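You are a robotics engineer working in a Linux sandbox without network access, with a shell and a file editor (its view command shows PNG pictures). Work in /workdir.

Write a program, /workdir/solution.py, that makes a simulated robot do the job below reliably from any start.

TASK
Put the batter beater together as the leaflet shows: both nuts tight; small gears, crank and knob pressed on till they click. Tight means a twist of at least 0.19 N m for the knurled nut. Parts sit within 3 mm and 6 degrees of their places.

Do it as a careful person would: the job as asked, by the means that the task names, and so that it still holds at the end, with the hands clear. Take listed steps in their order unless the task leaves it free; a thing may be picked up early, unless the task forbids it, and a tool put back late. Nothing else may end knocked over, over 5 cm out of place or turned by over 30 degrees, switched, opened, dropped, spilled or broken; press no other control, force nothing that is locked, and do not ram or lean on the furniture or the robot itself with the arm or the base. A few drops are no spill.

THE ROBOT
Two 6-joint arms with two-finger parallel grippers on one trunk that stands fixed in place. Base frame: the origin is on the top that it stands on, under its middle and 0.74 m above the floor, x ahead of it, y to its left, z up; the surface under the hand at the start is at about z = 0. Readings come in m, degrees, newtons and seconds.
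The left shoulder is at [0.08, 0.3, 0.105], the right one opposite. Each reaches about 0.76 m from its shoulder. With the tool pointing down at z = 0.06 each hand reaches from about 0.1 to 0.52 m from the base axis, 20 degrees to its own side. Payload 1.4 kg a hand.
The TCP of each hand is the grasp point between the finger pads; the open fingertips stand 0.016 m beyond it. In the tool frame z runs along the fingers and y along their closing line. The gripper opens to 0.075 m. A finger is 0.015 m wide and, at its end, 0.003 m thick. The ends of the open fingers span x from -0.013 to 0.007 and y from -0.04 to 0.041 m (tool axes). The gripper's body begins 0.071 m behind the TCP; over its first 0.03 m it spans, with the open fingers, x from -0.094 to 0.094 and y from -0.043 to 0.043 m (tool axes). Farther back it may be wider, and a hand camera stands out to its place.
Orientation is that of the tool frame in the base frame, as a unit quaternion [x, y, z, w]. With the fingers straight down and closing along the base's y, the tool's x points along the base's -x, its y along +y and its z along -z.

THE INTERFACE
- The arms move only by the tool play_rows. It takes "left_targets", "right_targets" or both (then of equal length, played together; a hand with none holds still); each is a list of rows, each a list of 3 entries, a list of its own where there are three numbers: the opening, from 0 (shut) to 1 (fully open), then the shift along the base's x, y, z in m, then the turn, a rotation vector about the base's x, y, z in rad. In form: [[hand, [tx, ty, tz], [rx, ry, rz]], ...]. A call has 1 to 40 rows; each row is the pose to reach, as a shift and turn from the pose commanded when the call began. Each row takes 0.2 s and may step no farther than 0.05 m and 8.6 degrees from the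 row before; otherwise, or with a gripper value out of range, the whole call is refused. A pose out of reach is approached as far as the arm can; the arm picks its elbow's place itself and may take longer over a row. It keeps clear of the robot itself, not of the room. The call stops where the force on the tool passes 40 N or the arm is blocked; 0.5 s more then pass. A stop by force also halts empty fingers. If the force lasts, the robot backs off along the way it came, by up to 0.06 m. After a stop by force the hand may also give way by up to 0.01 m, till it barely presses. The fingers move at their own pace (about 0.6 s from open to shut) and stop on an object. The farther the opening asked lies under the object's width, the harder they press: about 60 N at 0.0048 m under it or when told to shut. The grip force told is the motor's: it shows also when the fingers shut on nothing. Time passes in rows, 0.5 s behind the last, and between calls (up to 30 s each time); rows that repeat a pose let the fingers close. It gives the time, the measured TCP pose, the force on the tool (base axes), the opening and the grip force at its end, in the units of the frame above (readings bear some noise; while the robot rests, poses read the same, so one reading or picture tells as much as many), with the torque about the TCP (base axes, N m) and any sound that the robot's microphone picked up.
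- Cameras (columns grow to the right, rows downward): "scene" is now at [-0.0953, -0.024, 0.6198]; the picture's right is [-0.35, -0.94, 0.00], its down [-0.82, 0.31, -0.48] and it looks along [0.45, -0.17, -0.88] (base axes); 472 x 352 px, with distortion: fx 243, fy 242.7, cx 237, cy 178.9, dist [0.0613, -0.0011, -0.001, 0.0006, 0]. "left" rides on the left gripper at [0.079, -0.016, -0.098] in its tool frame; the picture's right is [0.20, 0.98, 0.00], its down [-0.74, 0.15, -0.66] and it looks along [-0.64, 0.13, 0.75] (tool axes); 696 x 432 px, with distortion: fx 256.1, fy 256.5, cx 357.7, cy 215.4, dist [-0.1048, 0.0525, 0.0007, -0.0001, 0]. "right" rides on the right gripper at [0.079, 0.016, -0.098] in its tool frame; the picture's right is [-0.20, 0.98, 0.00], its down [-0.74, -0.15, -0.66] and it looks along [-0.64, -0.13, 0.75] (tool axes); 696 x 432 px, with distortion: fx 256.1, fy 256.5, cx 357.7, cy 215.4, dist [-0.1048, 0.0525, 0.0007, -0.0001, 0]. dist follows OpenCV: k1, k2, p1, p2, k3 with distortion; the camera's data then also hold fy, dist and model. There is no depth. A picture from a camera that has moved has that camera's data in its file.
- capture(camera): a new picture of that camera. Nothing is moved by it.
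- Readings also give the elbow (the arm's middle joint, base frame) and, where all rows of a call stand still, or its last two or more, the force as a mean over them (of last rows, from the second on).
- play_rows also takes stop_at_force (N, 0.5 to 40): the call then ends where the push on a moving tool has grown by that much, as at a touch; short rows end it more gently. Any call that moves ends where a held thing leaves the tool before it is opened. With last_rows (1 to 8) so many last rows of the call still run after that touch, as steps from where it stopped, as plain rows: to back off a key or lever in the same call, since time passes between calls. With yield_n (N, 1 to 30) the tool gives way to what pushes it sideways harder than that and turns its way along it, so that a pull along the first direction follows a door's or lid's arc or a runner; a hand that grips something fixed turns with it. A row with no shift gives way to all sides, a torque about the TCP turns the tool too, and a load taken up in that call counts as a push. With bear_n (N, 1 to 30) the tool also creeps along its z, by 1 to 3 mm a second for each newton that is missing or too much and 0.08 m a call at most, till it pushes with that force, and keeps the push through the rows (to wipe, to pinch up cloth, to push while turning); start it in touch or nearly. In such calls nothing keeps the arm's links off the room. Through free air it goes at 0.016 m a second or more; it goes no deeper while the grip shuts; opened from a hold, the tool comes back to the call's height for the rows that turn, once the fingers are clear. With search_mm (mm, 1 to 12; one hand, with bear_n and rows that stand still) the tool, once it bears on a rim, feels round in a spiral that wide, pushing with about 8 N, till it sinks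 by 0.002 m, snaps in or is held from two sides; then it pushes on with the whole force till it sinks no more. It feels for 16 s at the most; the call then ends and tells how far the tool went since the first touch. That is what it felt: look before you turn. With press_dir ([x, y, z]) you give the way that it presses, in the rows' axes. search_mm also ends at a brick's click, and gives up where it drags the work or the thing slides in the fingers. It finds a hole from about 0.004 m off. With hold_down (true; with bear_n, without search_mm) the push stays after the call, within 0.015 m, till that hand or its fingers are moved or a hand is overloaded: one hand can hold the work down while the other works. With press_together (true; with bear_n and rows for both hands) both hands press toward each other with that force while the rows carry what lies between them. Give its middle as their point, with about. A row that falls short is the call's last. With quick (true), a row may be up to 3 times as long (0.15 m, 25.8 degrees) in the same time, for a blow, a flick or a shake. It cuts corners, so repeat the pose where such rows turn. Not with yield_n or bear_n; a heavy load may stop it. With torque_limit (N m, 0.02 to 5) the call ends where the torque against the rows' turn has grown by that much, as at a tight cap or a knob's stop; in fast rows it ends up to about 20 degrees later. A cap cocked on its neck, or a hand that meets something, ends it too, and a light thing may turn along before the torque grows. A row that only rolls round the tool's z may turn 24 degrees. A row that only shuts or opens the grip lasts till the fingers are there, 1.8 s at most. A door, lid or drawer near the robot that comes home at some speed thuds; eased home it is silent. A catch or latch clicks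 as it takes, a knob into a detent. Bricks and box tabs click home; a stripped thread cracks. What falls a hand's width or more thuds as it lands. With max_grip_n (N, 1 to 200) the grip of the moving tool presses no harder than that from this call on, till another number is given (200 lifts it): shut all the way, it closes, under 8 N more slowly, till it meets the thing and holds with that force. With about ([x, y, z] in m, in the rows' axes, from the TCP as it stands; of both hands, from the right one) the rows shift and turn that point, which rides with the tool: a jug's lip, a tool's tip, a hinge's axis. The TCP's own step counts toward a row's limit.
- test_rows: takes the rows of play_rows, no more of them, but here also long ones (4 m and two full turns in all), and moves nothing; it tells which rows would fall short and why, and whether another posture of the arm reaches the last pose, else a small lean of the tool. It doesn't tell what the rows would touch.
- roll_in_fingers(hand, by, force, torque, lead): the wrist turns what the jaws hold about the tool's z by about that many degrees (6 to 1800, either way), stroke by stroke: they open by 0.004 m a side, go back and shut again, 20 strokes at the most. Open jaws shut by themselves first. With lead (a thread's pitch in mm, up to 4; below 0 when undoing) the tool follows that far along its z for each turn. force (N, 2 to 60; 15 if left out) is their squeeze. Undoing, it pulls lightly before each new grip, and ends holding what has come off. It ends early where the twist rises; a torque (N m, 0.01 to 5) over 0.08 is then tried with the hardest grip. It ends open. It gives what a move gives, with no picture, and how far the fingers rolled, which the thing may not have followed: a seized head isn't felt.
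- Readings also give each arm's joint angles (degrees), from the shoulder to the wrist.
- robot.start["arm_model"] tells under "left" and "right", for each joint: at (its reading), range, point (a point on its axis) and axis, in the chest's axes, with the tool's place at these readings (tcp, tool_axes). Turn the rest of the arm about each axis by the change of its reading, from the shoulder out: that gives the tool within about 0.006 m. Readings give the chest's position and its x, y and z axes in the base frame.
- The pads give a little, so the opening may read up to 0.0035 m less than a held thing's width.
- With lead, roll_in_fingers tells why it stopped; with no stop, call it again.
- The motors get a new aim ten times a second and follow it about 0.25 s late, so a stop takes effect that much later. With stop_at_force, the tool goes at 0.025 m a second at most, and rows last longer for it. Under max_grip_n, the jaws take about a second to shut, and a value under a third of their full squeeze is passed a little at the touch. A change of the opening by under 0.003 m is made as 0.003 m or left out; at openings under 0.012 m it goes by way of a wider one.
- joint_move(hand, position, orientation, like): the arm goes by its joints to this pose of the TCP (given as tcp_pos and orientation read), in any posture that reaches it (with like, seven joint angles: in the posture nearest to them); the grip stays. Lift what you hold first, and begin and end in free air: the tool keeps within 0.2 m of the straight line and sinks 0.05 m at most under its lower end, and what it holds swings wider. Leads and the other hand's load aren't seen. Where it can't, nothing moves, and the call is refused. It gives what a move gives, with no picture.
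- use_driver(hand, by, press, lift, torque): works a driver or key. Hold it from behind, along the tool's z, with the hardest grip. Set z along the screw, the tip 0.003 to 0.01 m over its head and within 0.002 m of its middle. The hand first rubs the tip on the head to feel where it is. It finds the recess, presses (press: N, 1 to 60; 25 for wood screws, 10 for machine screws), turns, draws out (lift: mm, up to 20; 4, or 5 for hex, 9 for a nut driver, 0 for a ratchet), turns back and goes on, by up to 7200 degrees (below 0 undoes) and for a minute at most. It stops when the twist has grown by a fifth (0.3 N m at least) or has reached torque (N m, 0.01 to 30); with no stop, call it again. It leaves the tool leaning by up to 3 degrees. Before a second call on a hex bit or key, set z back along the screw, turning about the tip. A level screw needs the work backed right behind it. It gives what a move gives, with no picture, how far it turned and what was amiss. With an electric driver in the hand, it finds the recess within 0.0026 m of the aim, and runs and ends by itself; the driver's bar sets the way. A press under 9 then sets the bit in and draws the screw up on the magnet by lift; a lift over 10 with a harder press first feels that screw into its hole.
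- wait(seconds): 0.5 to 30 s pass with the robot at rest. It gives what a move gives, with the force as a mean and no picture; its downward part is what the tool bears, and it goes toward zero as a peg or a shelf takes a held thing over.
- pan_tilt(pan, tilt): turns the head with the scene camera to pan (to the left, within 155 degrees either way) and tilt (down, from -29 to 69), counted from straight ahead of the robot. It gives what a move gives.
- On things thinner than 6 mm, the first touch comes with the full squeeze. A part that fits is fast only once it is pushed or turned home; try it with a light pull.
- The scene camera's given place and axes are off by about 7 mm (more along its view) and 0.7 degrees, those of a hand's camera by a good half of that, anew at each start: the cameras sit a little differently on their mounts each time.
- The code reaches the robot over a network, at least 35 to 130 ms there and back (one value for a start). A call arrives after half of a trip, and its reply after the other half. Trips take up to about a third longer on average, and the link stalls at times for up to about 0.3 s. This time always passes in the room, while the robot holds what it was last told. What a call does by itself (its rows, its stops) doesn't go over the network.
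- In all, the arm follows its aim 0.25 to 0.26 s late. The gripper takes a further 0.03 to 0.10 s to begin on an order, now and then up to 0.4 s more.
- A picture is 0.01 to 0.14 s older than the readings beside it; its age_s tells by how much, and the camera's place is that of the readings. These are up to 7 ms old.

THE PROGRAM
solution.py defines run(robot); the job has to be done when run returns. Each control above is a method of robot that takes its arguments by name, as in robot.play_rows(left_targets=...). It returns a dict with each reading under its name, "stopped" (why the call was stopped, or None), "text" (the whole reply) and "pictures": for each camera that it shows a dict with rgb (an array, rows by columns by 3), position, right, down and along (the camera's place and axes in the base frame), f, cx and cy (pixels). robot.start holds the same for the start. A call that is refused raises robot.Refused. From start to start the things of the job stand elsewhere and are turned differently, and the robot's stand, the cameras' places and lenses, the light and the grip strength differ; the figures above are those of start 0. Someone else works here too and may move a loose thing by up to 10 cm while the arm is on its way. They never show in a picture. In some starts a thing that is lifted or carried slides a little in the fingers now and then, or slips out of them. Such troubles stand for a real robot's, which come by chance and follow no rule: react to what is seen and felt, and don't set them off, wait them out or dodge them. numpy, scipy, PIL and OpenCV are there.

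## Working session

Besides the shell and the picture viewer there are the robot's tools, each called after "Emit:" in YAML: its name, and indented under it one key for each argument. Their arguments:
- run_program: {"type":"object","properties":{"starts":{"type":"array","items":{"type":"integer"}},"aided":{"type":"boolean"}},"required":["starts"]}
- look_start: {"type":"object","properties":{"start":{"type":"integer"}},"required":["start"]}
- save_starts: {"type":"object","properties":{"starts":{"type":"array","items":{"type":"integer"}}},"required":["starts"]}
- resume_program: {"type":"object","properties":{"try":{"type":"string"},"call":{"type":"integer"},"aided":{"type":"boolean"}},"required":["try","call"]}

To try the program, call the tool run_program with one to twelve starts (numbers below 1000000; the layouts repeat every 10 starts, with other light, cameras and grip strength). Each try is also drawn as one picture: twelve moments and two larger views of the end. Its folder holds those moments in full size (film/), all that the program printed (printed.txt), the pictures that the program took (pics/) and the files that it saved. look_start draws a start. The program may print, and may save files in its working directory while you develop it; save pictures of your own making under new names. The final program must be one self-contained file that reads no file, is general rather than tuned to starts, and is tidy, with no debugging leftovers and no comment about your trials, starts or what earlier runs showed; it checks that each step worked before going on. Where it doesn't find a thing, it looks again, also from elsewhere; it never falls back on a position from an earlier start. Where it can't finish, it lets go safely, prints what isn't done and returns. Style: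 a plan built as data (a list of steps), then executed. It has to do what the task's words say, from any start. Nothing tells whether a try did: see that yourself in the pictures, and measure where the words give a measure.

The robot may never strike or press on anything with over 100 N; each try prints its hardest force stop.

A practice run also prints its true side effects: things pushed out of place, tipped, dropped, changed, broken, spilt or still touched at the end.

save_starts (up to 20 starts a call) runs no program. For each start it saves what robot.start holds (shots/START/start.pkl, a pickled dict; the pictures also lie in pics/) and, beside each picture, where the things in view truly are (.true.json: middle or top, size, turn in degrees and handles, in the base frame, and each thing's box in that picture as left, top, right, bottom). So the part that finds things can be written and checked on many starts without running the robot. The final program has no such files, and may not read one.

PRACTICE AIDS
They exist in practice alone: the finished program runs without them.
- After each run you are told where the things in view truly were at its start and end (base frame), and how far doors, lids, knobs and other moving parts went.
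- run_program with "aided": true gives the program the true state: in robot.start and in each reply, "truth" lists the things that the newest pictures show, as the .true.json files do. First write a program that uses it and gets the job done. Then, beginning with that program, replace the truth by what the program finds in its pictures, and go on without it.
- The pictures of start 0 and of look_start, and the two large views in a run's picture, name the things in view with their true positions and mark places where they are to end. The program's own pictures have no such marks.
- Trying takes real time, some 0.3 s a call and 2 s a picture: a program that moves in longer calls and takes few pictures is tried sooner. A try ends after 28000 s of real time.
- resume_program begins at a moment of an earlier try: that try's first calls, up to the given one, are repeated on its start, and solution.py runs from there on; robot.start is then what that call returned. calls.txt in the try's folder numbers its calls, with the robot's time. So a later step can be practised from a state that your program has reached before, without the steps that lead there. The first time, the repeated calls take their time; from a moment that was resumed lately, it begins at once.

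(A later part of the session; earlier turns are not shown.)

```bash
cd /workdir && cat src/d_vision.py src/h_finding.py
```

```text
# ---------------------------------------------------------------- pictures and fitting

class Picture:
    """One camera's picture with its lens, and what the arms did when it was taken."""

    def __init__(self, camera, data):
        self.camera, self.joints, self.gaps = camera, {}, {}
        self.rgb = np.asarray(data["rgb"], np.uint8)
        self.size = np.array(self.rgb.shape[1::-1])
        self.focal = np.array([data["f"], data.get("fy", data["f"])])
        self.centre = np.array([data["cx"], data["cy"]])
        self.lens = np.array(data.get("dist", np.zeros(5)), float)
        self.pose = shift(data["position"])
        self.pose[:3, :3] = Rotation.from_matrix(np.c_[data["right"], data["down"], data["along"]]).as_matrix()
        self.slopes = self.features = None
        self.blockers = np.zeros((0, FACES, 4))

    def pixels(self, local):
        """Pixels of points given in the camera's frame; points out of its sight land outside."""
        flat = local[..., :2] / np.maximum(local[..., 2:], 1e-3)
        flat = flat / np.maximum(1, np.linalg.norm(flat, axis=-1, keepdims=True) / 2)
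        a, b = flat[..., 0], flat[..., 1]
        k1, k2, p1, p2, k3 = self.lens
        square = a * a + b * b
        scale = 1 + square * (k1 + square * (k2 + square * k3))
        bent = [a * scale + 2 * p1 * a * b + p2 * (square + 2 * a * a),
                b * scale + p1 * (square + 2 * b * b) + 2 * p2 * a * b]
        return np.where(local[..., 2:] > 0.01, np.stack(bent, axis=-1) * self.focal + self.centre, -1e3)

    def project(self, points):
        return self.pixels(carry(inv(self.pose), points))

    def rays(self, pixels):
        """Directions in the camera's frame, with a depth of one."""
        matrix = np.array([[self.focal[0], 0, self.centre[0]], [0, self.focal[1], self.centre[1]], [0, 0, 1]])
        flat = cv2.undistortPointsIter(np.array(pixels, float).reshape(-1, 1, 2), matrix, self.lens, None, None,
                                       (cv2.TERM_CRITERIA_COUNT, 15, 0))[:, 0]
        return np.c_[flat, np.ones(len(flat))]

    def shows(self, pixels, margin=4):
        return ((pixels > margin) & (pixels < self.size - 1 - margin)).all(axis=-1)

    def covered(self, solids, margin):
        """Which pixels show one of the solids, or lie within a margin of those."""
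        grid = np.mgrid[2:self.size[1]:4, 2:self.size[0]:4][::-1].transpose(1, 2, 0)
        mask = [hidden(self.pose[:3, 3], carry(self.pose, self.rays(row)), solids) for row in grid]
        mask = cv2.resize(np.uint8(mask), tuple(self.size), interpolation=cv2.INTER_NEAREST)
        return cv2.dilate(mask, cv2.getStructuringElement(cv2.MORPH_ELLIPSE, (2 * margin + 1,) * 2)) > 0

    def prepare(self):
        """Colour gradients, and a map of edge directions that is alike for faint and strong edges."""
        if self.slopes is None:
            image = cv2.GaussianBlur(self.rgb.astype(np.float32), (0, 0), 0.6)
            image *= 130 / max(np.percentile(image, 70), 1)
            across, down = (cv2.Scharr(image, cv2.CV_32F, dx, 1 - dx) / 32 for dx in (1, 0))
            xx, yy, xy = (cv2.GaussianBlur((a * b).sum(axis=2), (0, 0), 0.6)
                          for a, b in ((across, across), (down, down), (across, down)))
            scale = 0.5 * (xx + yy) + 0.5 * cv2.dilate(xx + yy, np.ones((3, 3), np.uint8)) + 25
            self.slopes, self.grain = [packed(across), packed(down)], packed(np.dstack([(xx - yy) / scale, 2 * xy / scale]))

    def agreement(self, pixels, normals):
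        """From -1 to 1: how well the picture has an edge with that normal at those pixels."""
        self.prepare()
        grain = sample(self.grain, pixels)
        return grain[..., 0] * (normals[:, 0] ** 2 - normals[:, 1] ** 2) + 2 * grain[..., 1] * normals.prod(axis=1)

    def crossings(self, pixels, normals, reach):
        """Offsets in pixels and strengths of the clearest edges along each normal."""
        self.prepare()
        offsets = np.arange(-reach - 0.5, reach + 0.6, 0.5)
        line = pixels[:, None] + offsets[:, None] * normals[:, None]
        tangents = (normals @ [[0, 1], [-1, 0]])[:, None]
        across, down = (sum(sample(slope, line + k * tangents) for k in (-1, 0, 1)) / 3 for slope in self.slopes)
        nx, ny = normals.T[:, :, None, None]
        strength = np.linalg.norm(across * nx + down * ny, axis=2)
        skew = np.linalg.norm(across * ny - down * nx, axis=2)[:, 1:-1]
        before, here, after = strength[:, :-2], strength[:, 1:-1], strength[:, 2:]
        place = offsets[1:-1] + 0.25 * (before - after) / np.minimum(before - 2 * here + after, -1e-6)
        clear = np.maximum(here ** 2 - 2 * skew ** 2 - 2, 0) / (here ** 2 + 30) * ((here > before) & (here >= after))
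        best = np.argsort(-clear * np.exp(-0.5 * (offsets[1:-1] / reach) ** 2), axis=1)[:, :4]
        return np.take_along_axis(place.clip(-99, 99), best, 1), np.take_along_axis(clear, best, 1)


def packed(image):
    """An image in sixty-fourths, which takes half the memory."""
    return np.int16(np.clip(64 * image, -32000, 32000).round())


def sample(image, pixels):
    """Bilinear values of a plain or packed image at an array of pixels."""
    flat = pixels.reshape(-1, 2).astype(np.float32)
    grid = np.vstack([flat, np.zeros((-len(flat) % 1024, 2), np.float32)]).reshape(-1, 1024, 2)
    values = cv2.remap(image, grid, None, cv2.INTER_LINEAR) if len(flat) else image[:0]
    values = np.float32(values) / 64 if image.dtype == np.int16 else values
    return values.reshape((-1,) + image.shape[2:])[:len(flat)].reshape(pixels.shape[:-1] + image.shape[2:])


class Fit:
    """Finds the poses of cameras and things that best explain the edges in some pictures.

    A frame is a list of factors: fixed poses, and small motions that are linear in the unknowns.
    The unknowns are scaled so that each is expected within about one of zero.
    """

    SPACING = 0.01

    def __init__(self):
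        self.x = np.zeros(0)
        self.views, self.things = [], []
        self.information = None

    def loose(self, spread, joint=None):
        """A factor that moves by the six spreads (or the columns of a matrix) given, or about a joint's axis."""
        basis = np.asarray(spread, float)
        if joint is not None:
            basis = np.eye(6)[:, [3 + JOINT_AXES[joint]]] * basis
        elif basis.ndim == 1:
            basis = np.diag(basis)[:, basis > 0]
        index = len(self.x) + np.arange(basis.shape[1])
        self.x = np.r_[self.x, np.zeros(len(index))]
        return basis, index

    def motion(self, factor):
        basis, index = factor
        return basis @ self.x[index]

    def evaluate(self, frame):
        """A frame's pose, and its twist in the base frame for each unknown."""
        pose, twists = np.eye(4), np.zeros((6, len(self.x)))
        for factor in frame:
            if isinstance(factor, tuple):
                motion = self.motion(factor)
                pose = pose @ shift(motion[:3])
                twists[:, factor[1]] += adjoint(pose) @ factor[0]
                pose = pose @ turn(motion[3:])
            else:
                pose = pose @ factor
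        return pose, twists

    def pose(self, frame):
        return self.evaluate(frame)[0]

    def view(self, picture, frame):
        """Adds a picture with its camera's frame."""
        self.views.append((picture, frame))

    def thing(self, shape, frame, trust=1.0, only=None):
        """Adds a thing, seen by all pictures or only by some, and returns its number."""
        self.things.append((shape, frame, trust, only))
        return len(self.things) - 1

    def attention(self, points):
        """How much edges at these points of the room count."""
        return 1.0

    def trace(self, wanted):
        """For each picture and wanted thing: the visible edge points and how the unknowns move them."""
        placed = [self.evaluate(frame) for _, frame, _, _ in self.things]
        for picture, frame in self.views:
            camera, camera_twists = self.evaluate(frame)
            picture.pose, eye, back = camera, camera[:3, 3], inv(camera)
            present = [k for k, thing in enumerate(self.things) if thing[3] is None or picture in thing[3]]
            bulky = [k for k in present if isinstance(self.things[k][0], Shape)]
            sight = {k: carry(placed[k][0], self.things[k][0].middle) - eye for k in bulky}
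            width = {k: np.arcsin(min(1, self.things[k][0].radius / np.linalg.norm(sight[k]))) for k in bulky}
            for number in (k for k in wanted if k in present):
                (shape, _, trust, _), (pose, twists) = self.things[number], placed[number]
                if number in bulky and angle_between(sight[number], camera[:3, 2]) > 65 * DEG + width[number]:
                    continue
                rows = shape.edges(carry(inv(pose), eye), self.SPACING)
                points = carry(pose, rows[:, :3])
                keep = picture.shows(picture.pixels(carry(back, points)))
                if number in bulky:
                    solids = [moved_solids(self.things[k][0].solids, placed[k][0]) for k in bulky
                              if angle_between(sight[k], sight[number]) < width[k] + width[number]]
                    keep[keep] = ~hidden(eye, points[keep], np.concatenate([picture.blockers] + solids))
                if keep.sum() < 3:
                    continue
                rows, points = rows[keep], points[keep]
                pixels = picture.pixels(carry(back, points))
                lens = (picture.pixels(carry(back, points + 1e-5 * np.eye(3)[:, None])) - pixels).transpose(1, 2, 0) / 1e-5
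                along = np.einsum("nij,nj->ni", lens, rows[:, 3:6] @ pose[:3, :3].T)
                density = np.linalg.norm(along, axis=1) / np.linalg.norm(lens[:, 0], axis=1)
                yield dict(picture=picture, thing=number, pixels=pixels, rows=rows,
                           normals=unit(along) @ [[0, 1], [-1, 0]],
                           weights=trust * rows[:, 6] * np.minimum(density, 1) * self.attention(points),
                           lens=np.concatenate([lens, np.cross(points[:, None], lens)], axis=2),
                           twists=twists - camera_twists)

    def seek(self, numbers, index, rng, tries=1500, width=1.3):
        """Moves some unknowns to where these things' outlines agree best with the pictures; tells how well."""
        traces = list(self.trace(numbers))
        total = sum(len(trace["pixels"]) for trace in traces)
        parts = []
        for trace in traces:
            some = slice(None, None, 1 + total // 500)
            parts.append((trace, some, trace["lens"][some] @ trace["twists"][:, index]))
        if not parts:
            return 0.0
        mass = sum(trace["weights"][some].sum() for trace, some, _ in parts)
        guesses = np.vstack([np.zeros(len(index)), width * rng.standard_normal((tries, len(index))) - self.x[index]])
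        for scatter in (0.3, 0.15, 0.07, 0.03, 0):
            score = -0.007 * np.sum(((guesses + self.x[index]) / width) ** 2, axis=1)
            for trace, some, moves in parts:
                pixels = trace["pixels"][some] + np.tensordot(guesses, moves, (1, 2))
                score += trace["picture"].agreement(pixels, trace["normals"][some]) @ trace["weights"][some] / mass
            best = guesses[np.argsort(-score)[:tries // 75]]
            guesses = np.vstack([best, best.repeat(14, axis=0) + scatter * rng.standard_normal((14 * len(best), len(index)))])
        self.x[index] += best[0]
        return score.max()

    def refine(self, numbers=None, reaches=(3, 1.5), extra=None):
        """Draws the outlines onto the nearest edges; extra gives further information and its pull."""
        numbers = range(len(self.things)) if numbers is None else numbers
        for reach in reaches:
            prior, pull = np.eye(len(self.x)), -self.x
            if extra:
                more = extra(self)
                prior, pull = prior + more[0], pull + more[1]
            groups = []
            for trace in self.trace(numbers):
                used = np.flatnonzero(np.abs(trace["twists"]).sum(axis=0) > 1e-12)
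                moves = np.einsum("ni,nij->nj", trace["normals"], trace["lens"])
                groups.append((used, trace["twists"][:, used], moves, trace["weights"],
                               *trace["picture"].crossings(trace["pixels"], trace["normals"], reach + 1)))
            step = np.zeros(len(self.x))
            for blur in np.geomspace(0.7 * reach, max(0.55, 0.3 * reach), 5):
                information, gradient = prior.copy(), pull.copy()
                for used, twists, moves, weights, places, strengths in groups:
                    likely = strengths * np.exp(-0.5 * ((places - (moves @ (twists @ step[used]))[:, None]) / blur) ** 2)
                    likely *= (weights / (likely.sum(axis=1) + 0.15) / (blur ** 2 + 0.5))[:, None]
                    information[np.ix_(used, used)] += twists.T @ (moves.T * likely.sum(axis=1)) @ moves @ twists
                    gradient[used] += twists.T @ (moves.T @ (likely * places).sum(axis=1))
                step = np.linalg.solve(information, gradient)
            self.x += step
            self.information = information

    def support(self, number):
        """How well a thing's outline is borne out (0 to 1), and how much of it is in sight."""
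        total = mass = 0.0
        for trace in self.trace([number]):
            places, strengths = trace["picture"].crossings(trace["pixels"], trace["normals"], 1.5)
            total += (strengths * np.exp(-0.5 * (places / 0.9) ** 2)).max(axis=1) @ trace["weights"]
            mass += trace["weights"].sum()
        return total / max(mass, 1e-9), mass

    def doubt(self, frame, other, point):
        """Covariance of where a point of one frame lies against another frame."""
        (pose, twists), (_, others) = self.evaluate(frame), self.evaluate(other)
        twists = twists - others
        moves = twists[:3] + np.cross(twists[3:].T, carry(pose, point)).T
        return moves @ np.linalg.solve(self.information, moves.T)


# ---------------------------------------------------------------- finding things on the table

CELL = 2 * MM
TABLE = ((0.04, -0.72), (0.68, 0.64))


def table_grid(region, height, cell):
    grid = np.meshgrid(*(np.arange(low, high, cell) for low, high in zip(*region)), [height], indexing="ij")
    return np.stack(grid, axis=-1)[:, :, 0]


def table_features(picture):
    """For each pixel: its colour against the table's, and how near it is to an edge; nothing where the robot is."""
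    logs = np.log(cv2.GaussianBlur(picture.rgb.astype(np.float32), (0, 0), 0.7) + 4)
    colours = np.dstack([logs.mean(axis=2), logs[..., 0] - logs[..., 1], logs[..., 2] - logs[..., 1]])
    softer = np.log(np.exp(logs) + 8)
    slope = np.sqrt(sum(cv2.Scharr(softer, -1, dx, 1 - dx) ** 2 for dx in (0, 1)).sum(axis=2)) / 32
    features = np.dstack([colours, cv2.GaussianBlur(np.clip((slope - 0.02) / 0.06, 0, 1), (0, 0), 1.5)])
    features[picture.covered(picture.blockers, 8)] = np.nan
    pixels = picture.project(table_grid(((0.08, -0.65), (0.6, 0.5)), 0, 0.008).reshape(-1, 3))
    seen = sample(features, pixels[picture.shows(pixels)])[:, :3]
    seen = seen[(np.abs(seen[:, 1:] - [-0.11, 0.03]) < 0.13).all(axis=1)]
    if len(seen) < 100:
        return np.full_like(features, np.nan)
    table = np.median(seen, axis=0)
    for _ in range(5):
        table = np.average(seen, axis=0, weights=np.exp(-0.5 * np.sum(((seen - table) / [0.4, 0.03, 0.03]) ** 2, axis=1)))
    return features - np.float32([*table, 0])


def likeness(colours, colour):
    """From 0 to 1: how much these colours are like the given one."""
    spread = 0.045 + 0.25 * np.linalg.norm(colour[1:]) + 0.3 * (colour[0] < -1)
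    return np.exp(-0.5 * np.sum(((colours[..., :3] - colour) / [0.4, spread, spread]) ** 2, axis=-1))


def presence(features, look):
    """From 0 to 1: how much these features speak for a thing with that look."""
    coloured = 0 if look.colour is None else likeness(features, look.colour)
    metallic = np.exp(-np.maximum(np.abs(features[..., 1:3] - [0.15, -0.12]).max(axis=-1) - 0.25, 0) / 0.15)
    glint = np.maximum(features[..., 3], np.clip((features[..., 0] - 0.1) / 0.2, 0, 1) * (features[..., 1] > 0.04))
    return np.float32(np.maximum(coloured, look.shiny * metallic * glint))


def opened(image, width):
    """An image without its bright patches that are less than so many cells wide."""
    return cv2.morphologyEx(np.float32(image), cv2.MORPH_OPEN, cv2.getStructuringElement(cv2.MORPH_ELLIPSE, (width, width)))


def bulky(bare):
    """The cells of a view from above that belong to something much larger than a small part."""
    return ndimage.binary_dilation(opened(ndimage.binary_closing(bare < 0.5, iterations=2), 27), iterations=2)


def footprint(points):
    """Filters that average over a patch shaped like these points from above, and over a border round it."""
    reach = int(np.abs(points[:, :2]).max() / CELL) + 9
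    patch = np.zeros((2 * reach + 1,) * 2, bool)
    patch[tuple((points[:, :2] / CELL).round().astype(int).T + reach)] = True
    patch = ndimage.binary_closing(patch, np.ones((3, 3)))
    gap = ndimage.distance_transform_edt(~patch)
    border = (gap > 2) & (gap < 8)
    return np.float32(patch / patch.sum()), np.float32(border / border.sum())


class Search:
    """Looks for things in a set of pictures whose poses are known."""

    def __init__(self, room, pictures):
        self.room, self.pictures, self.top_views = room, pictures, {}
        for picture in pictures:
            if picture.features is None:
                picture.features = table_features(picture)

    def features_at(self, points):
        """What most pictures show at some points of the room."""
        stack = np.full((len(self.pictures),) + points.shape[:-1] + (4,), np.nan, np.float32)
        for layer, picture in zip(stack, self.pictures):
            pixels, sight = picture.project(points), picture.pose[:3, 3] - points
            seen = picture.shows(pixels) & (sight[..., 2] > 0.33 * np.linalg.norm(sight, axis=-1))
            layer[seen] = sample(picture.features, pixels[seen])
        count = np.isfinite(stack).sum(axis=0)
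        stack.sort(axis=0)
        return np.nan_to_num(np.take_along_axis(stack, (count * [0.49, 0.49, 0.49, 0.3]).astype(int)[None], 0)[0]) * (count > 1)

    def top_view(self, height):
        if height not in self.top_views:
            strips = np.array_split(table_grid(TABLE, height, CELL), 8)
            self.top_views[height] = np.vstack([self.features_at(strip) for strip in strips])
        return self.top_views[height]

    def bareness(self, features, points):
        """From 0 to 1: how much features seen at some points look like the bare table or board."""
        table = likeness(features * np.float32([0.5, 1, 1, 1]), np.zeros(3))
        return np.maximum(table, likeness(features, LOOKS["board"].colour) * (self.room.floor(points) > 0))

    def hints(self, kind, limit):
        """Places where the view from above suggests a kind of thing: some rough poses for each."""
        look, shape = LOOKS[kind], SHAPES[kind]
        grid, view = table_grid(TABLE, look.seen_at, CELL), self.top_view(look.seen_at)
        signs = presence(np.dstack([view[..., :3], opened(view[..., 3], 7)]), look)
        if kind == "pot":
            signs = np.maximum(view[..., 3], likeness(view, np.array(BLACK)))
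        bare = self.bareness(view, grid)
        if kind in SMALL:
            signs[bulky(bare)] = 0
        for thing in self.room.things:
            if thing.kind != "board" and thing.grip is None:
                low = thing.cloud[thing.cloud[:, 2] < look.seen_at + 0.03, :2]
                taken = cKDTree(low).query(grid[..., :2], distance_upper_bound=5 * MM)[0] < 1
                signs[taken], bare[taken] = 0, 0.7
        against = np.float32((1 if kind == "pot" else 0.5) * signs + (0.4 if kind in SMALL else 0.2) * (1 - bare))
        answers, upper = [], shape.cloud[shape.cloud[:, 2] > look.seen_at - 15 * MM]
        for rest in look.rests:
            count = 48 if kind in LARGE else 1 if shape.is_round and abs(rest[2, 2]) > 0.99 else 24
            poses = turns(2, np.arange(count) * 2 * np.pi / count) @ rest @ shift(-shape.middle)
            strengths = np.empty((count, *signs.shape), np.float32)
            for strength, (patch, border) in zip(strengths, (footprint(carry(pose, upper)) for pose in poses)):
                strength[:] = cv2.filter2D(signs, -1, patch, borderType=cv2.BORDER_CONSTANT) - cv2.filter2D(against, -1, border)
            answers.append((poses, strengths))
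        best = np.max([strengths.max(axis=0) for _, strengths in answers], axis=0)
        for _ in range(limit):
            if best.max() < 0.1:
                return
            apart = np.linalg.norm(grid - grid.reshape(-1, 3)[best.argmax()], axis=-1)
            near, guesses = apart < np.clip(0.35 * shape.radius, 0.008, 0.016), []
            for poses, strengths in answers:
                chosen = np.argsort(-strengths[:, near].max(axis=1))[:1 if kind in LARGE else 3]
                for k in np.union1d(chosen, (chosen + len(poses) // 2) % len(poses)):
                    guesses.append(shift(grid[near][strengths[k, near].argmax()] * [1, 1, 0]) @ poses[k])
            yield guesses
            best[apart < max(0.6 * shape.radius, 0.02)] = 0

    def best_views(self, point, count=8):
        """The pictures that show a point from nearest."""
        clear = [picture for picture in self.pictures if picture.shows(picture.project(point), 10)
                 and not hidden(picture.pose[:3, 3], point[None], picture.blockers)[0]]
        return sorted(clear, key=lambda picture: np.linalg.norm(picture.pose[:3, 3] - point))[:count]

    def trial(self, kind, pose, pictures, spread):
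        """A fit of one thing that may move about its middle by the spreads given."""
        fit, middle = Fit(), carry(pose, SHAPES[kind].middle)
        for picture in pictures:
            fit.view(picture, [picture.pose])
        fit.thing(SHAPES[kind], [shift(middle), fit.loose(spread), shift(-middle) @ pose])
        for thing in self.room.things:
            if thing.kind in ("pot", "stand") and thing.grip is None:
                fit.thing(thing.shape, [thing.pose])
        return fit

    def examine(self, kind, poses):
        """Fits a thing's outline from each of some rough poses; gives the best one's merit and pose."""
        look, shape = LOOKS[kind], SHAPES[kind]
        lever = max(shape.radius, 0.02)
        spread = [4 * MM, 4 * MM, 2 * MM, 2 * MM / lever, 2 * MM / lever, 4 * MM / lever]
        if kind in SMALL and np.ptp(self.room.floor(carry(poses[0], shape.cloud))) > 0:
            poses, spread[3:5] = poses[:1] + poses, [4.5 * MM / lever] * 2
        if not self.room.things:
            spread = [4 * MM, 4 * MM, 5 * MM, 1 * DEG, 1 * DEG, 2 * DEG]
        pictures = self.best_views(carry(poses[0], shape.middle) * [1, 1, 0] + look.seen_at * Z)
        if len(pictures) < 2:
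            return 0.0, poses[0]
        fits = [self.trial(kind, shift(perch * Z) @ self.room.resting(shape, pose), pictures, spread)
                for pose in poses for perch in look.perches]
        scores = [fit.seek([0], np.arange(6), self.room.rng, 1500 if number < 2 else 600) for number, fit in enumerate(fits)]
        results = []
        for fit in (fits[k] for k in np.argsort(scores)[-3:]):
            fit = self.trial(kind, fit.pose(fit.things[0][1]), pictures, 1.5 * np.array(spread))
            fit.refine([0], (3, 2, 1.5))
            support, mass = fit.support(0)
            results.append((support * mass / (mass + 25), fit.pose(fit.things[0][1])))
        support, pose = max(results, key=lambda result: result[0])
        present = presence(self.features_at(carry(pose, shape.sparse)), look).mean()
        return support / look.outline * min(0.5 + present, 1), pose

    def find(self, kinds):
        """Adds the things of these kinds that the room still lacks, the clearest first."""
        found = []
        for kind in filter(self.room.lacks, kinds):
            clear = []
            for poses in self.hints(kind, 24 if LOOKS[kind].shiny else 5):
                merit, pose = self.examine(kind, poses)
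                thing = Thing(kind, pose)
                found.append((merit, thing))
                if merit * self.room.credit(thing) > 0.92 and not any(map(thing.overlaps, clear)):
                    clear.append(thing)
                if len(clear) == self.room.lacks(kind):
                    break
        for merit, thing in sorted(found, key=lambda entry: -entry[0] * self.room.credit(entry[1])):
            if merit * self.room.credit(thing) ** 0.5 > 0.55 and self.room.lacks(thing.kind) and not any(map(thing.overlaps, self.room.things)):
                self.room.things.append(thing)

    def clutter(self, landmarks):
        """Points on all that stands on the table besides the things that were found."""
        grid, view = table_grid(TABLE, 12 * MM, CELL), self.top_view(12 * MM)
        taken = (bulky(self.bareness(view, grid)) & (self.room.floor(grid) == 0))[::3, ::3]
        feet, brown = grid[::3, ::3][taken] * [1, 1, 0], likeness(view, LOOKS["board"].colour)[::3, ::3][taken] > 0.4
        apart = cKDTree(np.vstack([thing.cloud[:, :2] for thing in self.room.things])).query(feet[:, :2])[0]
        sheet = leaflet_plane(landmarks)
        rise = (feet[:, 0] - sheet[0] - sheet[1] * feet[:, 1]) / sheet[2]
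        slopes = [feet + height * Z + (height - rise)[:, None] * sheet[2] * X for height in np.arange(0, 0.28, 0.007)]
        leaflets = np.vstack([slope[(rise > 0.05) & (rise < 0.08)] for slope in slopes] + [(feet + rise[:, None] * Z)[(rise > 0) & (apart > 0.045)]])
        columns = feet[(apart > 0.03) & (rise < -0.02), None] + np.arange(0.02, 0.11, 0.01)[:, None] * Z
        free = np.zeros(columns.shape[:2])
        for picture in self.pictures:
            bare = np.maximum(likeness(picture.features * np.float32([0.5, 1, 1, 1]), np.zeros(3)),
                              likeness(picture.features, LOOKS["board"].colour))
            free += sample(opened(bare > 0.5, 5), picture.project(columns)) > 0.5
        return thinned(np.vstack([feet[brown & (rise < 0)] + LEVELS[1] * Z, leaflets, columns[free < 2]]), 6 * MM)


def leaflet_plane(landmarks):
    """The leaning leaflets' face as a, b and c in x = a + b y + c z."""
    high = landmarks[(landmarks[:, 2] > 0.03) & (landmarks[:, 0] > 0.45)]
    if len(high) < 30:
        return np.array([9, 0, 1])
    terms, weights = np.c_[np.ones(len(high)), high[:, 1:]], np.ones(len(high))
    for spread in np.geomspace(0.03, 0.002, 8):
        plane = np.linalg.lstsq(terms * weights[:, None], high[:, 0] * weights, rcond=None)[0]
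        weights = 1 / (1 + ((terms @ plane - high[:, 0]) / spread) ** 2)
    return plane
```

```bash
cd /workdir && cat src/b2_shapes.py src/i_planning.py; cat dev/rp.py; cat dev/mk.sh dev/build.sh; ls dev
```

```text
def rod(radius, low, high, tip=0.0, **how):
    """A cylinder, with a chamfer of the given height at its top."""
    top = [(radius, high - tip), (radius - min(tip, 1.4), high)] if tip else [(radius, high)]
    return Round([(radius, low)] + top, **how)


def hole(radius, low, high, at=(0, 0), unseen=()):
    return Round([(radius, low), (radius, high)], at, kind="hole", unseen=unseen)


def plate(length, width, corner, low, high, at=(0, 0), **how):
    return rod(corner, low, high, at=at, half=(length / 2 - corner, width / 2 - corner), **how)


POSTS = ((92.2, 0), (-92.2, 0))
SHAFTS = ((32.5, 0), (-32.5, 0))
CRANK_PIN = (58, 0)
SHAPES = {
    "stand": Shape(plate(229.7, 134.4, 30, 3, 14.5),
                   *(Round([(5.8, 14.5), (5.8, 110.7), (4.8, 111.7), (2.85, 111.7), (2.85, 162.3), (1.6, 164.3)], at)
                     for at in POSTS)),
    "pot": Shape(Round([(67.3, 0), (67.3, 83), (66.9, 84.3)], kind="wall", unseen=(1,)), rod(64, 0, 3, kind="room"),
                 *(rod(2.45, 3, 59, 2.5, at=at) for at in SHAFTS),
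                 *(plate(46, 27.9, 7, 67.7, 81, (side * 84.7, 0)) for side in (1, -1)),
                 *(hole(6.4, 67.7, 81, at) for at in POSTS)),
    "beater": Shape(Round([(5.85, 0), (5.85, 90), (4.9, 91), (2.9, 91), (2.9, 111.2), (1.5, 113.7)]),
                    Round([(12, 1), (21, 15), (21, 42), (10, 60)], kind="room")),
    "bridge": Shape(plate(212, 44, 12.3, 0, 8), rod(3.7, 8, 22.5, 2),
                    *(hole(3.15, 0, 8, at) for at in POSTS), *(hole(3, 0, 8, at) for at in SHAFTS)),
    "small gear": Shape(rod(7.4, 7, 18.3, 0.6, unseen=(0,)), rod(12, 0, 8, kind="room")),
    "drive gear": Shape(Round([(18.8, 0), (18.8, 7.4), (8.9, 7.4), (8.9, 34.3), (7.4, 35.8), (3.95, 35.8), (3.95, 44), (3, 45)],
                              unseen=(0,)), rod(22.5, 0, 7.4, kind="room")),
    "sleeve": Shape(rod(7.6, 0, 20.8), hole(4.1, 0, 20.8)),
    "cover": Shape(plate(212, 50, 12.7, 0, 7.4), hole(9, 0, 7.4), *(hole(3.65, 0, 7.4, at) for at in POSTS)),
    "nut": Shape(rod(12.15, 0, 11.7, 0.8), hole(3.1, 0, 11.7)),
    "crank": Shape(rod(10.7, 0, 13.3), plate(62, 14, 6, 0, 11.1, (35, 0)), rod(2.9, 11.1, 29.8, 1, at=CRANK_PIN),
                   hole(4.3, 0, 9, unseen=(1,))),
    "knob": Shape(Round([(9.1, 0), (8.6, 19.6), (11.2, 23), (12.7, 29), (12, 34), (8.1, 37.8), (3, 39)]),
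                  hole(3.5, 0, 18, unseen=(1,))),
    "board": Shape(plate(279.6, 210, 1, 0, 7.9), *(rod(2.3, 7.9, 36, at=(96, y)) for y in (-30, 55))),
}
TOOTHED = Shape(Round([(8.4, 0), (8.4, 8.4), (7.3, 8.4), (7.3, 17.4), (6.7, 18)], unseen=(2,)),
                Teeth(12, [(8.4, 0), (12.1, 0.4), (12.1, 6.7), (8.4, 8.4)]))
TOOTHED_OUTLINE = 0.37


class Look:
    """How a kind of thing shows on the table.

    outline is the share of its model's edges that a picture shows. colour is its brightness, redness and blueness
    against the table's, in logarithms; shiny things show by their edges. rests are the rotation vectors, in degrees,
    with which it can lie still, and perches the heights at which it may lie.
    """

    def __init__(self, count, outline, colour=None, rests=((0, 0, 0),), shiny=False, perches=(0,), seen_at=12):
        self.count, self.outline, self.colour, self.shiny = count, outline, colour and np.array(colour), shiny
        self.rests = [turn(np.array(rest) * DEG) for rest in rests]
        self.perches, self.seen_at = np.array(perches) * MM, seen_at * MM


BLACK = (-1.57, 0.05, -0.04)
UPRIGHT, OVERTURNED, ON_SIDE = (0, 0, 0), (180, 0, 0), (90, 0, 0)
LOOKS = {
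    "stand": Look(1, 0.55, (-0.64, -0.41, -0.39)),
    "board": Look(1, 0.65, (-0.64, 0.39, -0.29)),
    "pot": Look(1, 0.4, shiny=True, seen_at=80),
    "cover": Look(1, 0.62, (-0.93, 1.28, -0.19), perches=(0, 17)),
    "bridge": Look(1, 0.58, (-0.37, 0.12, -0.11), perches=(0, 17)),
    "drive gear": Look(1, 0.37, (-0.94, 0.43, -1.26), (UPRIGHT, (112, 0, 0))),
    "knob": Look(1, 0.42, (-0.75, 1.06, -0.13), (UPRIGHT, (82, 0, 0))),
    "sleeve": Look(2, 0.48, BLACK, (UPRIGHT, ON_SIDE)),
    "small gear": Look(2, 0.54, (0, 0.12, -0.125), (UPRIGHT, OVERTURNED, ON_SIDE, (112, 0, 0))),
    "nut": Look(2, 0.55, (-0.2, 0.1, -0.07), (UPRIGHT, ON_SIDE), shiny=True),
    "beater": Look(2, 0.4, None, (UPRIGHT, (103, 0, 0)), shiny=True),
    "crank": Look(1, 0.4, (-0.25, 0.08, -0.06), (UPRIGHT, ON_SIDE, (-90, 0, 0)), shiny=True),
}
LARGE = ("stand", "board", "pot", "cover", "bridge")
SMALL = tuple(kind for kind in LOOKS if kind not in LARGE)


# ---------------------------------------------------------------- choosing grasps

ABOVE = 0.045
FIRMEST = 36.0
AWKWARD = 5.0


class Pinch:
    """A place where the fingers may take a part, in mm and degrees.

    bearing and roll turn the closing line from the part's y; span is the widest that the fingers pass as they leave;
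    depths tell how far their tips go beyond the place; cost is how much worse than the part's best pinch it is.
    """

    def __init__(self, point, width, depths, bearing=0, roll=0, span=0, cost=0.0):
        self.frame = shift(np.array(point) * MM) @ turns(2, bearing * DEG) @ turns(0, roll * DEG)
        self.width, self.span = width * MM, max(span, width) * MM
        self.depths, self.cost = np.array(depths) * MM, cost


class Grasp:
    """One way of holding a part: the tool's pose in the part's frame, and the middle of the touch in the tool's."""

    def __init__(self, pinch, flip, pitch, depth):
        self.width, self.span, self.place, self.pitch = pinch.width, pinch.span, pinch.frame[:3, 3], pitch
        self.touch = np.array([np.interp(depth, [0, 0.008, 0.012], [0.0005, -0.0029, -0.0046]), Gripper.MIDDLE[1], 0.016 - depth])
        self.pose = pinch.frame @ turns(2, flip) @ turns(1, np.pi - pitch) @ shift(-self.touch)
        self.cost = pinch.cost + 0.1 * (pinch.depths.max() - depth) / MM + 0.4 * pitch ** 2


class Part:
    """How a kind of part is handled: its weight, the turns that leave it looking the same, and its pinches."""

    def __init__(self, kind, weight, copies, *pinches, reversible=False):
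        self.shape, self.weight, self.pinches = SHAPES[kind], weight, pinches
        self.turns = turns(2, np.arange(copies) * 2 * np.pi / copies)
        if reversible:
            self.turns = np.vstack([self.turns, self.turns @ self.shape.overturn])

    def grasps(self):
        """The grasps in which nothing but the fingers' faces meets the part."""
        skin, grasps = cKDTree(self.shape.cloud), []
        for pinch in self.pinches:
            spheres = gripper(pinch.width + 5 * MM).spheres
            margin = spheres[:, 3] + np.interp(-spheres[:, 2], [-0.012, 0.06], [0, 5 * MM])
            for flip in (0,) if self.shape.is_round else (0, np.pi):
                for pitch, depth in itertools.product(np.arange(-140, 141, 10) * DEG, pinch.depths):
                    grasp = Grasp(pinch, flip, pitch, depth)
                    leeway = self.leeway(grasp)
                    if leeway > 0.5 * MM and (skin.query(carry(grasp.pose, spheres[:, :3]))[0] > margin).all():
                        grasp.cost += 2 * np.exp(-leeway / (1.5 * MM))
                        grasps.append(grasp)
        return grasps

    def leeway(self, grasp):
        """How far the fingers' faces may be off before they shut on a wider place of the part."""
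        x, y, z = (carry(inv(grasp.pose), self.shape.cloud) - Gripper.MIDDLE).T
        back, inner = (np.interp(-z, -Gripper.SECTIONS[:, 0], Gripper.SECTIONS[:, column]) for column in (1, 2))
        proud = np.abs(y) - grasp.width / 2 - inner
        return np.max([z - 16 * MM, x - 6 * MM, back - x], axis=0)[(proud > 1.5 * MM) & (proud < 8 * MM)].min(initial=1)

    def distrust(self, failed):
        """Makes grasps that are like one that failed less likely to be chosen."""
        for grasp in self.grasps:
            grasp.cost += (grasp.width == failed.width) * np.exp(-((grasp.pitch - failed.pitch) / (15 * DEG)) ** 2)

    def tools(self, pose):
        """The tool's poses for each look-alike turn of the part and each grasp."""
        return pose @ self.turns[:, None] @ np.array([grasp.pose for grasp in self.grasps])


def rim_pinch(bearing):
    return Pinch((-66.3 * np.sin(bearing * DEG), 66.3 * np.cos(bearing * DEG), 72), 2, (11,), bearing, span=8, cost=abs(bearing) / 60)


ROUND = 24
PARTS = {kind: Part(kind, *details, reversible=kind == "sleeve") for kind, details in {
    "pot": (2.0, 2, *map(rim_pinch, (-35, -20, 0, 20, 35))),
    "beater": (0.3, ROUND, Pinch((0, 0, 83), 11.7, (4, 8)), Pinch((0, 0, 104), 5.8, (3, 7), cost=0.6),
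               Pinch((0, 0, 30), 42, (12,), cost=4.0)),
    "bridge": (1.7, 2, *(Pinch((x, 0, 4), 44, (2, 4, 7), cost=x / 30) for x in (0, 20, 45))),
    "small gear": (0.1, ROUND, Pinch((0, 0, 14.2), 14.8, (2, 3.5)), Pinch((0, 0, 3.5), 24, (3,), cost=3.0)),
    "drive gear": (1.2, ROUND, Pinch((0, 0, 25), 17.8, (4, 7, 11))),
    "sleeve": (0.05, ROUND, Pinch((0, 0, 12), 15.2, (4, 7))),
    "cover": (1.0, 2, *(Pinch((x, 0, 3.7), 50, (2, 4, 7), cost=x / 30) for x in (0, 20, 45))),
    "nut": (0.4, ROUND, Pinch((0, 0, 7.6), 24.3, (3,)), Pinch((0, 0, 4.1), 24.3, (3,), cost=3.0)),
    "crank": (0.9, 1, Pinch((0, 0, 7), 21.4, (4, 7)), Pinch((22, 0, 6), 14, (4, 7), cost=0.3),
              Pinch((58, 0, 22), 5.8, (4, 7), 90, cost=1.0), *(Pinch((28, 0, 5.5), 11.1, (4,), roll=roll) for roll in (90, -90))),
    "knob": (0.1, ROUND, Pinch((0, 0, 29), 25.4, (4, 8), cost=0.4), Pinch((0, 0, 12), 17.6, (4, 7), span=25.4)),
}.items()}


def station_costs(space, part, pose, rise, leaving):
    """How awkward it is to have a part at a pose and so far above it, for each look-alike turn and each grasp."""
    tools, chain = part.tools(pose), space.arm.chain
    costs = np.full(tools.shape[:2], np.inf)
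    usable = (np.abs(tools[..., 2, 1]) < 0.55) & (slack(chain.solve(tools)) > 1.5 * DEG)
    if not usable.any():
        return costs
    low, high = chain.solve(tools[usable]), chain.reach(shift(rise * Z) @ tools[usable])
    leaning = angle_between(chain.tool(high)[:, :3, 2], tools[usable][:, :3, 2])
    found = (1.2 * np.exp(-np.minimum(slack(low), slack(high)) / (6 * DEG)) + leaning / (3 * DEG)
             + 0.3 * (low[:, 4] / (60 * DEG)) ** 2 + 0.15 * (low[:, 5] / (90 * DEG)) ** 2)
    found[slack(high) <= 0] = np.inf
    gaps = np.array([grasp.span if leaving else grasp.width for grasp in part.grasps])[np.nonzero(usable)[1]] + 6 * MM
    for q, gap in itertools.product((low, high), np.unique(gaps)):
        some = np.isfinite(found) & (gaps == gap)
        under, beside = space.margins(q[some], gap)
        found[some] += np.where(np.minimum(under, beside) > -1.2 * MM, 2.5 * np.exp(-beside / (4 * MM)) + np.exp(-under / (1.5 * MM)), np.inf)
    costs[usable] = found
    return costs


def pressing_costs(chain, tools, touches, pose):
    """How badly tool poses suit a firm push along a part's axis, by the wrist's strain and the fingers' lever; 1 is the most to try."""
    q = chain.solve(tools)
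    frames = chain.frames(q)
    levers = [np.cross(frames[..., joint, :3, axis], pose[:3, 3] - frames[..., joint, :3, 3])[..., 2] for joint, axis in enumerate(JOINT_AXES)]
    strain = -FIRMEST * np.stack(levers, axis=-1) / STIFFNESS
    aside = np.linalg.norm(touches[..., :2], axis=-1) > 12 * MM
    return np.nan_to_num(np.linalg.norm(strain[..., 3:], axis=-1) / (38 * DEG)) + 2 * (slack(q + strain) < 0) + 4 * aside


def stroke_costs(costs):
    """For each turn and grasp of a round part: the cost of the best clockwise stroke that starts there."""
    worst = np.maximum.accumulate([np.roll(costs, steps, axis=0) for steps in range(15)])
    return (worst + 20 / (np.arange(15) + 1)[:, None, None]).min(axis=0) - 2


class Carry:
    """A way to take a part to a pose: the arm, the grasp, and the look-alike turn of the part to which that refers."""

    def __init__(self, arm, part, start_costs, end, end_costs):
        totals = start_costs.min(axis=0) + end_costs.min(axis=0) + [grasp.cost for grasp in part.grasps]
        best = totals.argmin()
        start_turn, end_turn = (part.turns[costs[:, best].argmin()] for costs in (start_costs, end_costs))
        self.arm, self.grasp, self.cost, self.end, self.last = arm, copy.copy(part.grasps[best]), totals[best], end, True
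        self.grasp.pose, self.relabel = end_turn @ self.grasp.pose, start_turn @ inv(end_turn)


def stopovers(room, thing):
    """Poses in which a thing could rest on the bare table, with room round it and within easy reach of both arms."""
    grid = table_grid(((0.12, -0.3), (0.46, 0.4)), 0, 0.015).reshape(-1, 3)
    others = np.vstack([other.cloud for other in room.things if other is not thing] + [room.clutter])
    others, shape = cKDTree(others[:, :2]), thing.shape
    merit = np.minimum(others.query(grid[:, :2])[0], 0.075)
    merit -= 0.12 * np.linalg.norm(grid - room.first("stand").middle * [1, 0.5, 0], axis=1)
    for _ in range(3):
        spot = grid[merit.argmax()]
        merit[np.linalg.norm(grid - spot, axis=1) < 0.09] = -np.inf
        for rest in LOOKS[thing.kind].rests:
            count = 1 if shape.is_round and rest[2, 2] > 0.99 else 0 if rest[2, 2] < -0.99 else 7
            for swing in turns(2, np.arange(count) * 2 * np.pi / 7):
                pose = room.resting(shape, shift(spot) @ swing @ rest @ shift(-shape.middle))
                if others.query(carry(pose, shape.sparse)[:, :2])[0].min() > 0.012:
                    yield pose


def seat_costs(space, step, seat, final=False):
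    """How awkward it is to put a step's part on and fasten it, for each look-alike turn and each grasp.

    Unless the grasp is the final one, the part can be taken anew for fastening.
    """
    part = PARTS[step.kind]
    costs = station_costs(space, part, seat, step.travel + HOVER, True)
    if step.fastening == "press":
        pressing = pressing_costs(space.arm.chain, part.tools(seat), np.array([grasp.place for grasp in part.grasps]), seat)
        return costs + (2 * pressing if final else 0.7 * np.where(pressing > 1, 1.4, pressing))
    if step.fastening == "screw":
        return stroke_costs(costs) if final else np.minimum(stroke_costs(costs), costs + 1.8)
    return costs


def plan_hold(room, thing, step):
    """The best way to take hold of a part that is on its pins."""
    costs = {arm: seat_costs(room.space(arm, [thing], parked=True), step, thing.pose, True) for arm in room.rig.arms.values()}
    return min((Carry(arm, PARTS[thing.kind], costs[arm], thing.pose, costs[arm]) for arm in costs), key=lambda way: way.cost)


def plan_carry(room, thing, step, seat):
    """The best way to take a thing to its seat, or else to a stopover from where that is easier."""
    part, arms = PARTS[thing.kind], list(room.rig.arms.values())
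    spaces = {arm: room.space(arm, [thing], parked=True) for arm in arms}
    picks = {arm: station_costs(spaces[arm], part, thing.pose, ABOVE, False) for arm in arms}
    seats = {arm: seat_costs(spaces[arm], step, seat) for arm in arms}
    best = min((Carry(arm, part, picks[arm], seat, seats[arm]) for arm in arms), key=lambda way: way.cost)
    for pose in stopovers(room, thing) if best.cost > AWKWARD else ():
        stops = {arm: station_costs(spaces[arm], part, pose, ABOVE, False) for arm in arms}
        way = min((Carry(arm, part, picks[arm], pose, stops[arm]) for arm in arms), key=lambda way: way.cost)
        way.cost = 1 + 0.6 * way.cost + min(Carry(arm, part, stops[arm], seat, seats[arm]).cost for arm in arms)
        if way.cost < best.cost:
            best, way.last = way, False
    return best


def viewpoints(space, points, solids, eyes, distances, elevations):
    """Joint vectors, best first, from which an arm's camera sees some points, across the sight of other eyes."""
    arm, rng, middle, count = space.arm, space.room.rng, points.mean(axis=0), 12000
    distance, height = rng.uniform(*distances, count), rng.uniform(*elevations, count) * DEG
    cameras = turns(2, rng.uniform(-np.pi, np.pi, count)) @ turns(1, np.pi / 2 + height)
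    sights = cameras[:, :3, 2].copy()
    cameras = (cameras @ turns(2, rng.uniform(-np.pi, np.pi, count)) @ turns(0, rng.uniform(-30, 5, count) * DEG)
               @ turns(1, rng.uniform(-38, 38, count) * DEG))
    cameras[:, :3, 3] = middle - distance[:, None] * sights
    q = arm.chain.solve(cameras @ inv(arm.chain.mount))
    q, cameras, sights, distance = (values[slack(q) > 6 * DEG] for values in (q, cameras, sights, distance))
    merit = -0.25 * np.abs(q - arm.q) @ REACHES - distance / distances[0] + 0.8 * sights[:, 2]
    for eye in eyes:
        merit -= 1.5 * (unit(sights[:, :2]) @ unit((middle - eye)[:2])) ** 2
    merit += 3 * arm.lens.shows(arm.lens.pixels(carry(inv(cameras), points)), 25).mean(axis=1)
    merit -= 4 * np.maximum(-40 * DEG - q[:, 1], 0)
    batches = (batch[space.clearance(q[batch]) > 14 * MM] for batch in np.array_split(np.argsort(-merit), 8))
    order = np.array(list(itertools.islice(itertools.chain.from_iterable(batches), 100)), int)
    for k in order:
        fingers = moved_solids(gripper(arm.gap).solids, cameras[k] @ inv(arm.chain.mount))
        merit[k] -= 4 * hidden(cameras[k, :3, 3], points, np.concatenate([*solids, fingers])).mean()
    return q[order[np.argsort(-merit[order])]]
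# replay helpers: pictures of a run with joints; from rp import *
from st import *
import json,re,cv2,os
class Run:
    def __init__(s,run):
        s.run=run;s.dir=f'/workdir/runs/{run}';s.R=rec(run)
        caps=[int(l.split()[0]) for l in open(s.dir+'/calls.txt') if 'capture' in l]
        files=sorted((f for f in glob.glob(s.dir+'/pics/*.png') if '/000_' not in f),key=lambda f:int(os.path.basename(f).split('_')[0]))
        s.files=dict(zip(caps,files));s.states=sorted(int(f[-8:-4]) for f in glob.glob(s.dir+'/s[0-9]*.pkl'))
        s.log=open(s.dir+'/log.txt').read().splitlines()
    def job(s,call):
        return load(f'{s.run}/s{max(c for c in s.states if c<=call):04d}')
    def set(s,job,call):
        for h,arm in job.rig.arms.items():
            r=[r for r in s.R if r[0]<=call and r[1]==h][-1];arm.motors,arm.aim,arm.gap=r[6],r[4][-1],r[7]
    def pic(s,job,call):
        s.set(job,call);f=s.files[call];d=json.load(open(f[:-4]+'.json'));d['rgb']=cv2.imread(f)[...,::-1];cam=f.split('_')[-1][:-4];p=Picture(cam,d)
        if cam in HANDS:
            arm=job.rig.arms[cam]
            arm.motors=joint_angles(arm.chain.read_base,shift(-arm.camera_drift)@p.pose@inv(arm.chain.read_mount));p.pose=arm.tool@arm.chain.mount
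        p.joints={h:a.q for h,a in job.rig.arms.items()};p.gaps={h:a.gap for h,a in job.rig.arms.items()};p.blockers=robot_solids(job.rig.chains,p)
        return p
    def pics(s,job,call):
        return [s.pic(job,c) for c in ((call-1,call) if call-1 in s.files else (call,))]
def crop(p,point,half=0.018,size=400,marks=()):
    c=p.project(point);h=half*256/np.linalg.norm(carry(inv(p.pose),point));k=size/(2*h);x0,y0=c-h
    i=cv2.warpAffine(np.ascontiguousarray(p.rgb[...,::-1]),np.array([[k,0,-x0*k],[0,k,-y0*k]]),(size,size),flags=cv2.INTER_CUBIC)
    i=cv2.normalize(i,None,0,255,cv2.NORM_MINMAX)
    for px,col in marks:
        for q in px: cv2.circle(i,tuple(int(v) for v in (q-[x0,y0])*k*16),14,col,-1,cv2.LINE_AA,4)
    return np.ascontiguousarray(i[::-1,::-1])
def marks(fit,p,numbers):
    v=fit.views;fit.views=[w for w in v if w[0] is p];t=[(t['pixels'],(0,255,0)) for t in fit.trace(numbers)];fit.views=v;return t
def sheet(ims,cols,name):
    ims=ims+[0*ims[0]]*(-len(ims)%cols);cv2.imwrite(f'/workdir/v/{name}.jpg',np.vstack([np.hstack(ims[k:k+cols]) for k in range(0,len(ims),cols)]))
def label(i,t): cv2.putText(i,t,(3,14),0,.5,(0,255,255),1);return i
#!/bin/bash
# mk.sh exfile UPTO [run_startS/sNNNN]
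cd /workdir
if [ -n "$3" ]; then echo "RESUME = '/workdir/runs/$3.pkl'" > /tmp/cfg.py; else echo "RESUME = None" > /tmp/cfg.py; fi
echo "UPTO = $2" >> /tmp/cfg.py
dev/build.sh dev/harness.py /tmp/cfg.py dev/$1.py
#!/bin/bash
# build.sh [extra dev files...] -> solution.py
cd /workdir; cat src/*.py "$@" > solution.py; python3 -m py_compile solution.py
an10.py
an11.py
an12.py
an13.py
an4.py
an9.py
anchor.py
armview.py
ba.py
base0.py
bf.py
bf2.py
build.sh
busy.py
cal8.py
cam0.py
clut.py
col.py
cover.py
det1.py
det2.py
det3.py
ed.py
ex1.py
ex10.py
ex11.py
ex12.py
ex13.py
ex14.py
ex15.py
ex16.py
ex17.py
ex18.py
ex2.py
ex3.py
ex4.py
ex5.py
ex6.py
ex7.py
ex8.py
ex9.py
f.sh
families.py
fitfinger.py
fitk.py
fitk2.py
fitk3.py
fitk4.py
fitshape.py
gauge.py
gearfit.py
gearset.py
gm.py
harness.py
heldstat.py
kin.py
lg.sh
lib.py
mk.sh
mont.py
plan1.py
plan2.py
plan3.py
plan4.py
plan5.py
prep0.py
py
rp.py
rule.py
rule2.py
rule3.py
rule4.py
rule5.py
rulefit.py
rulefit2.py
rulefit2x.py
rulefit3.py
selfc.py
sfm.py
show.py
showfit.py
st.py
sv.py
sv2.py
svcheck.py
takestat.py
zoom.py
```

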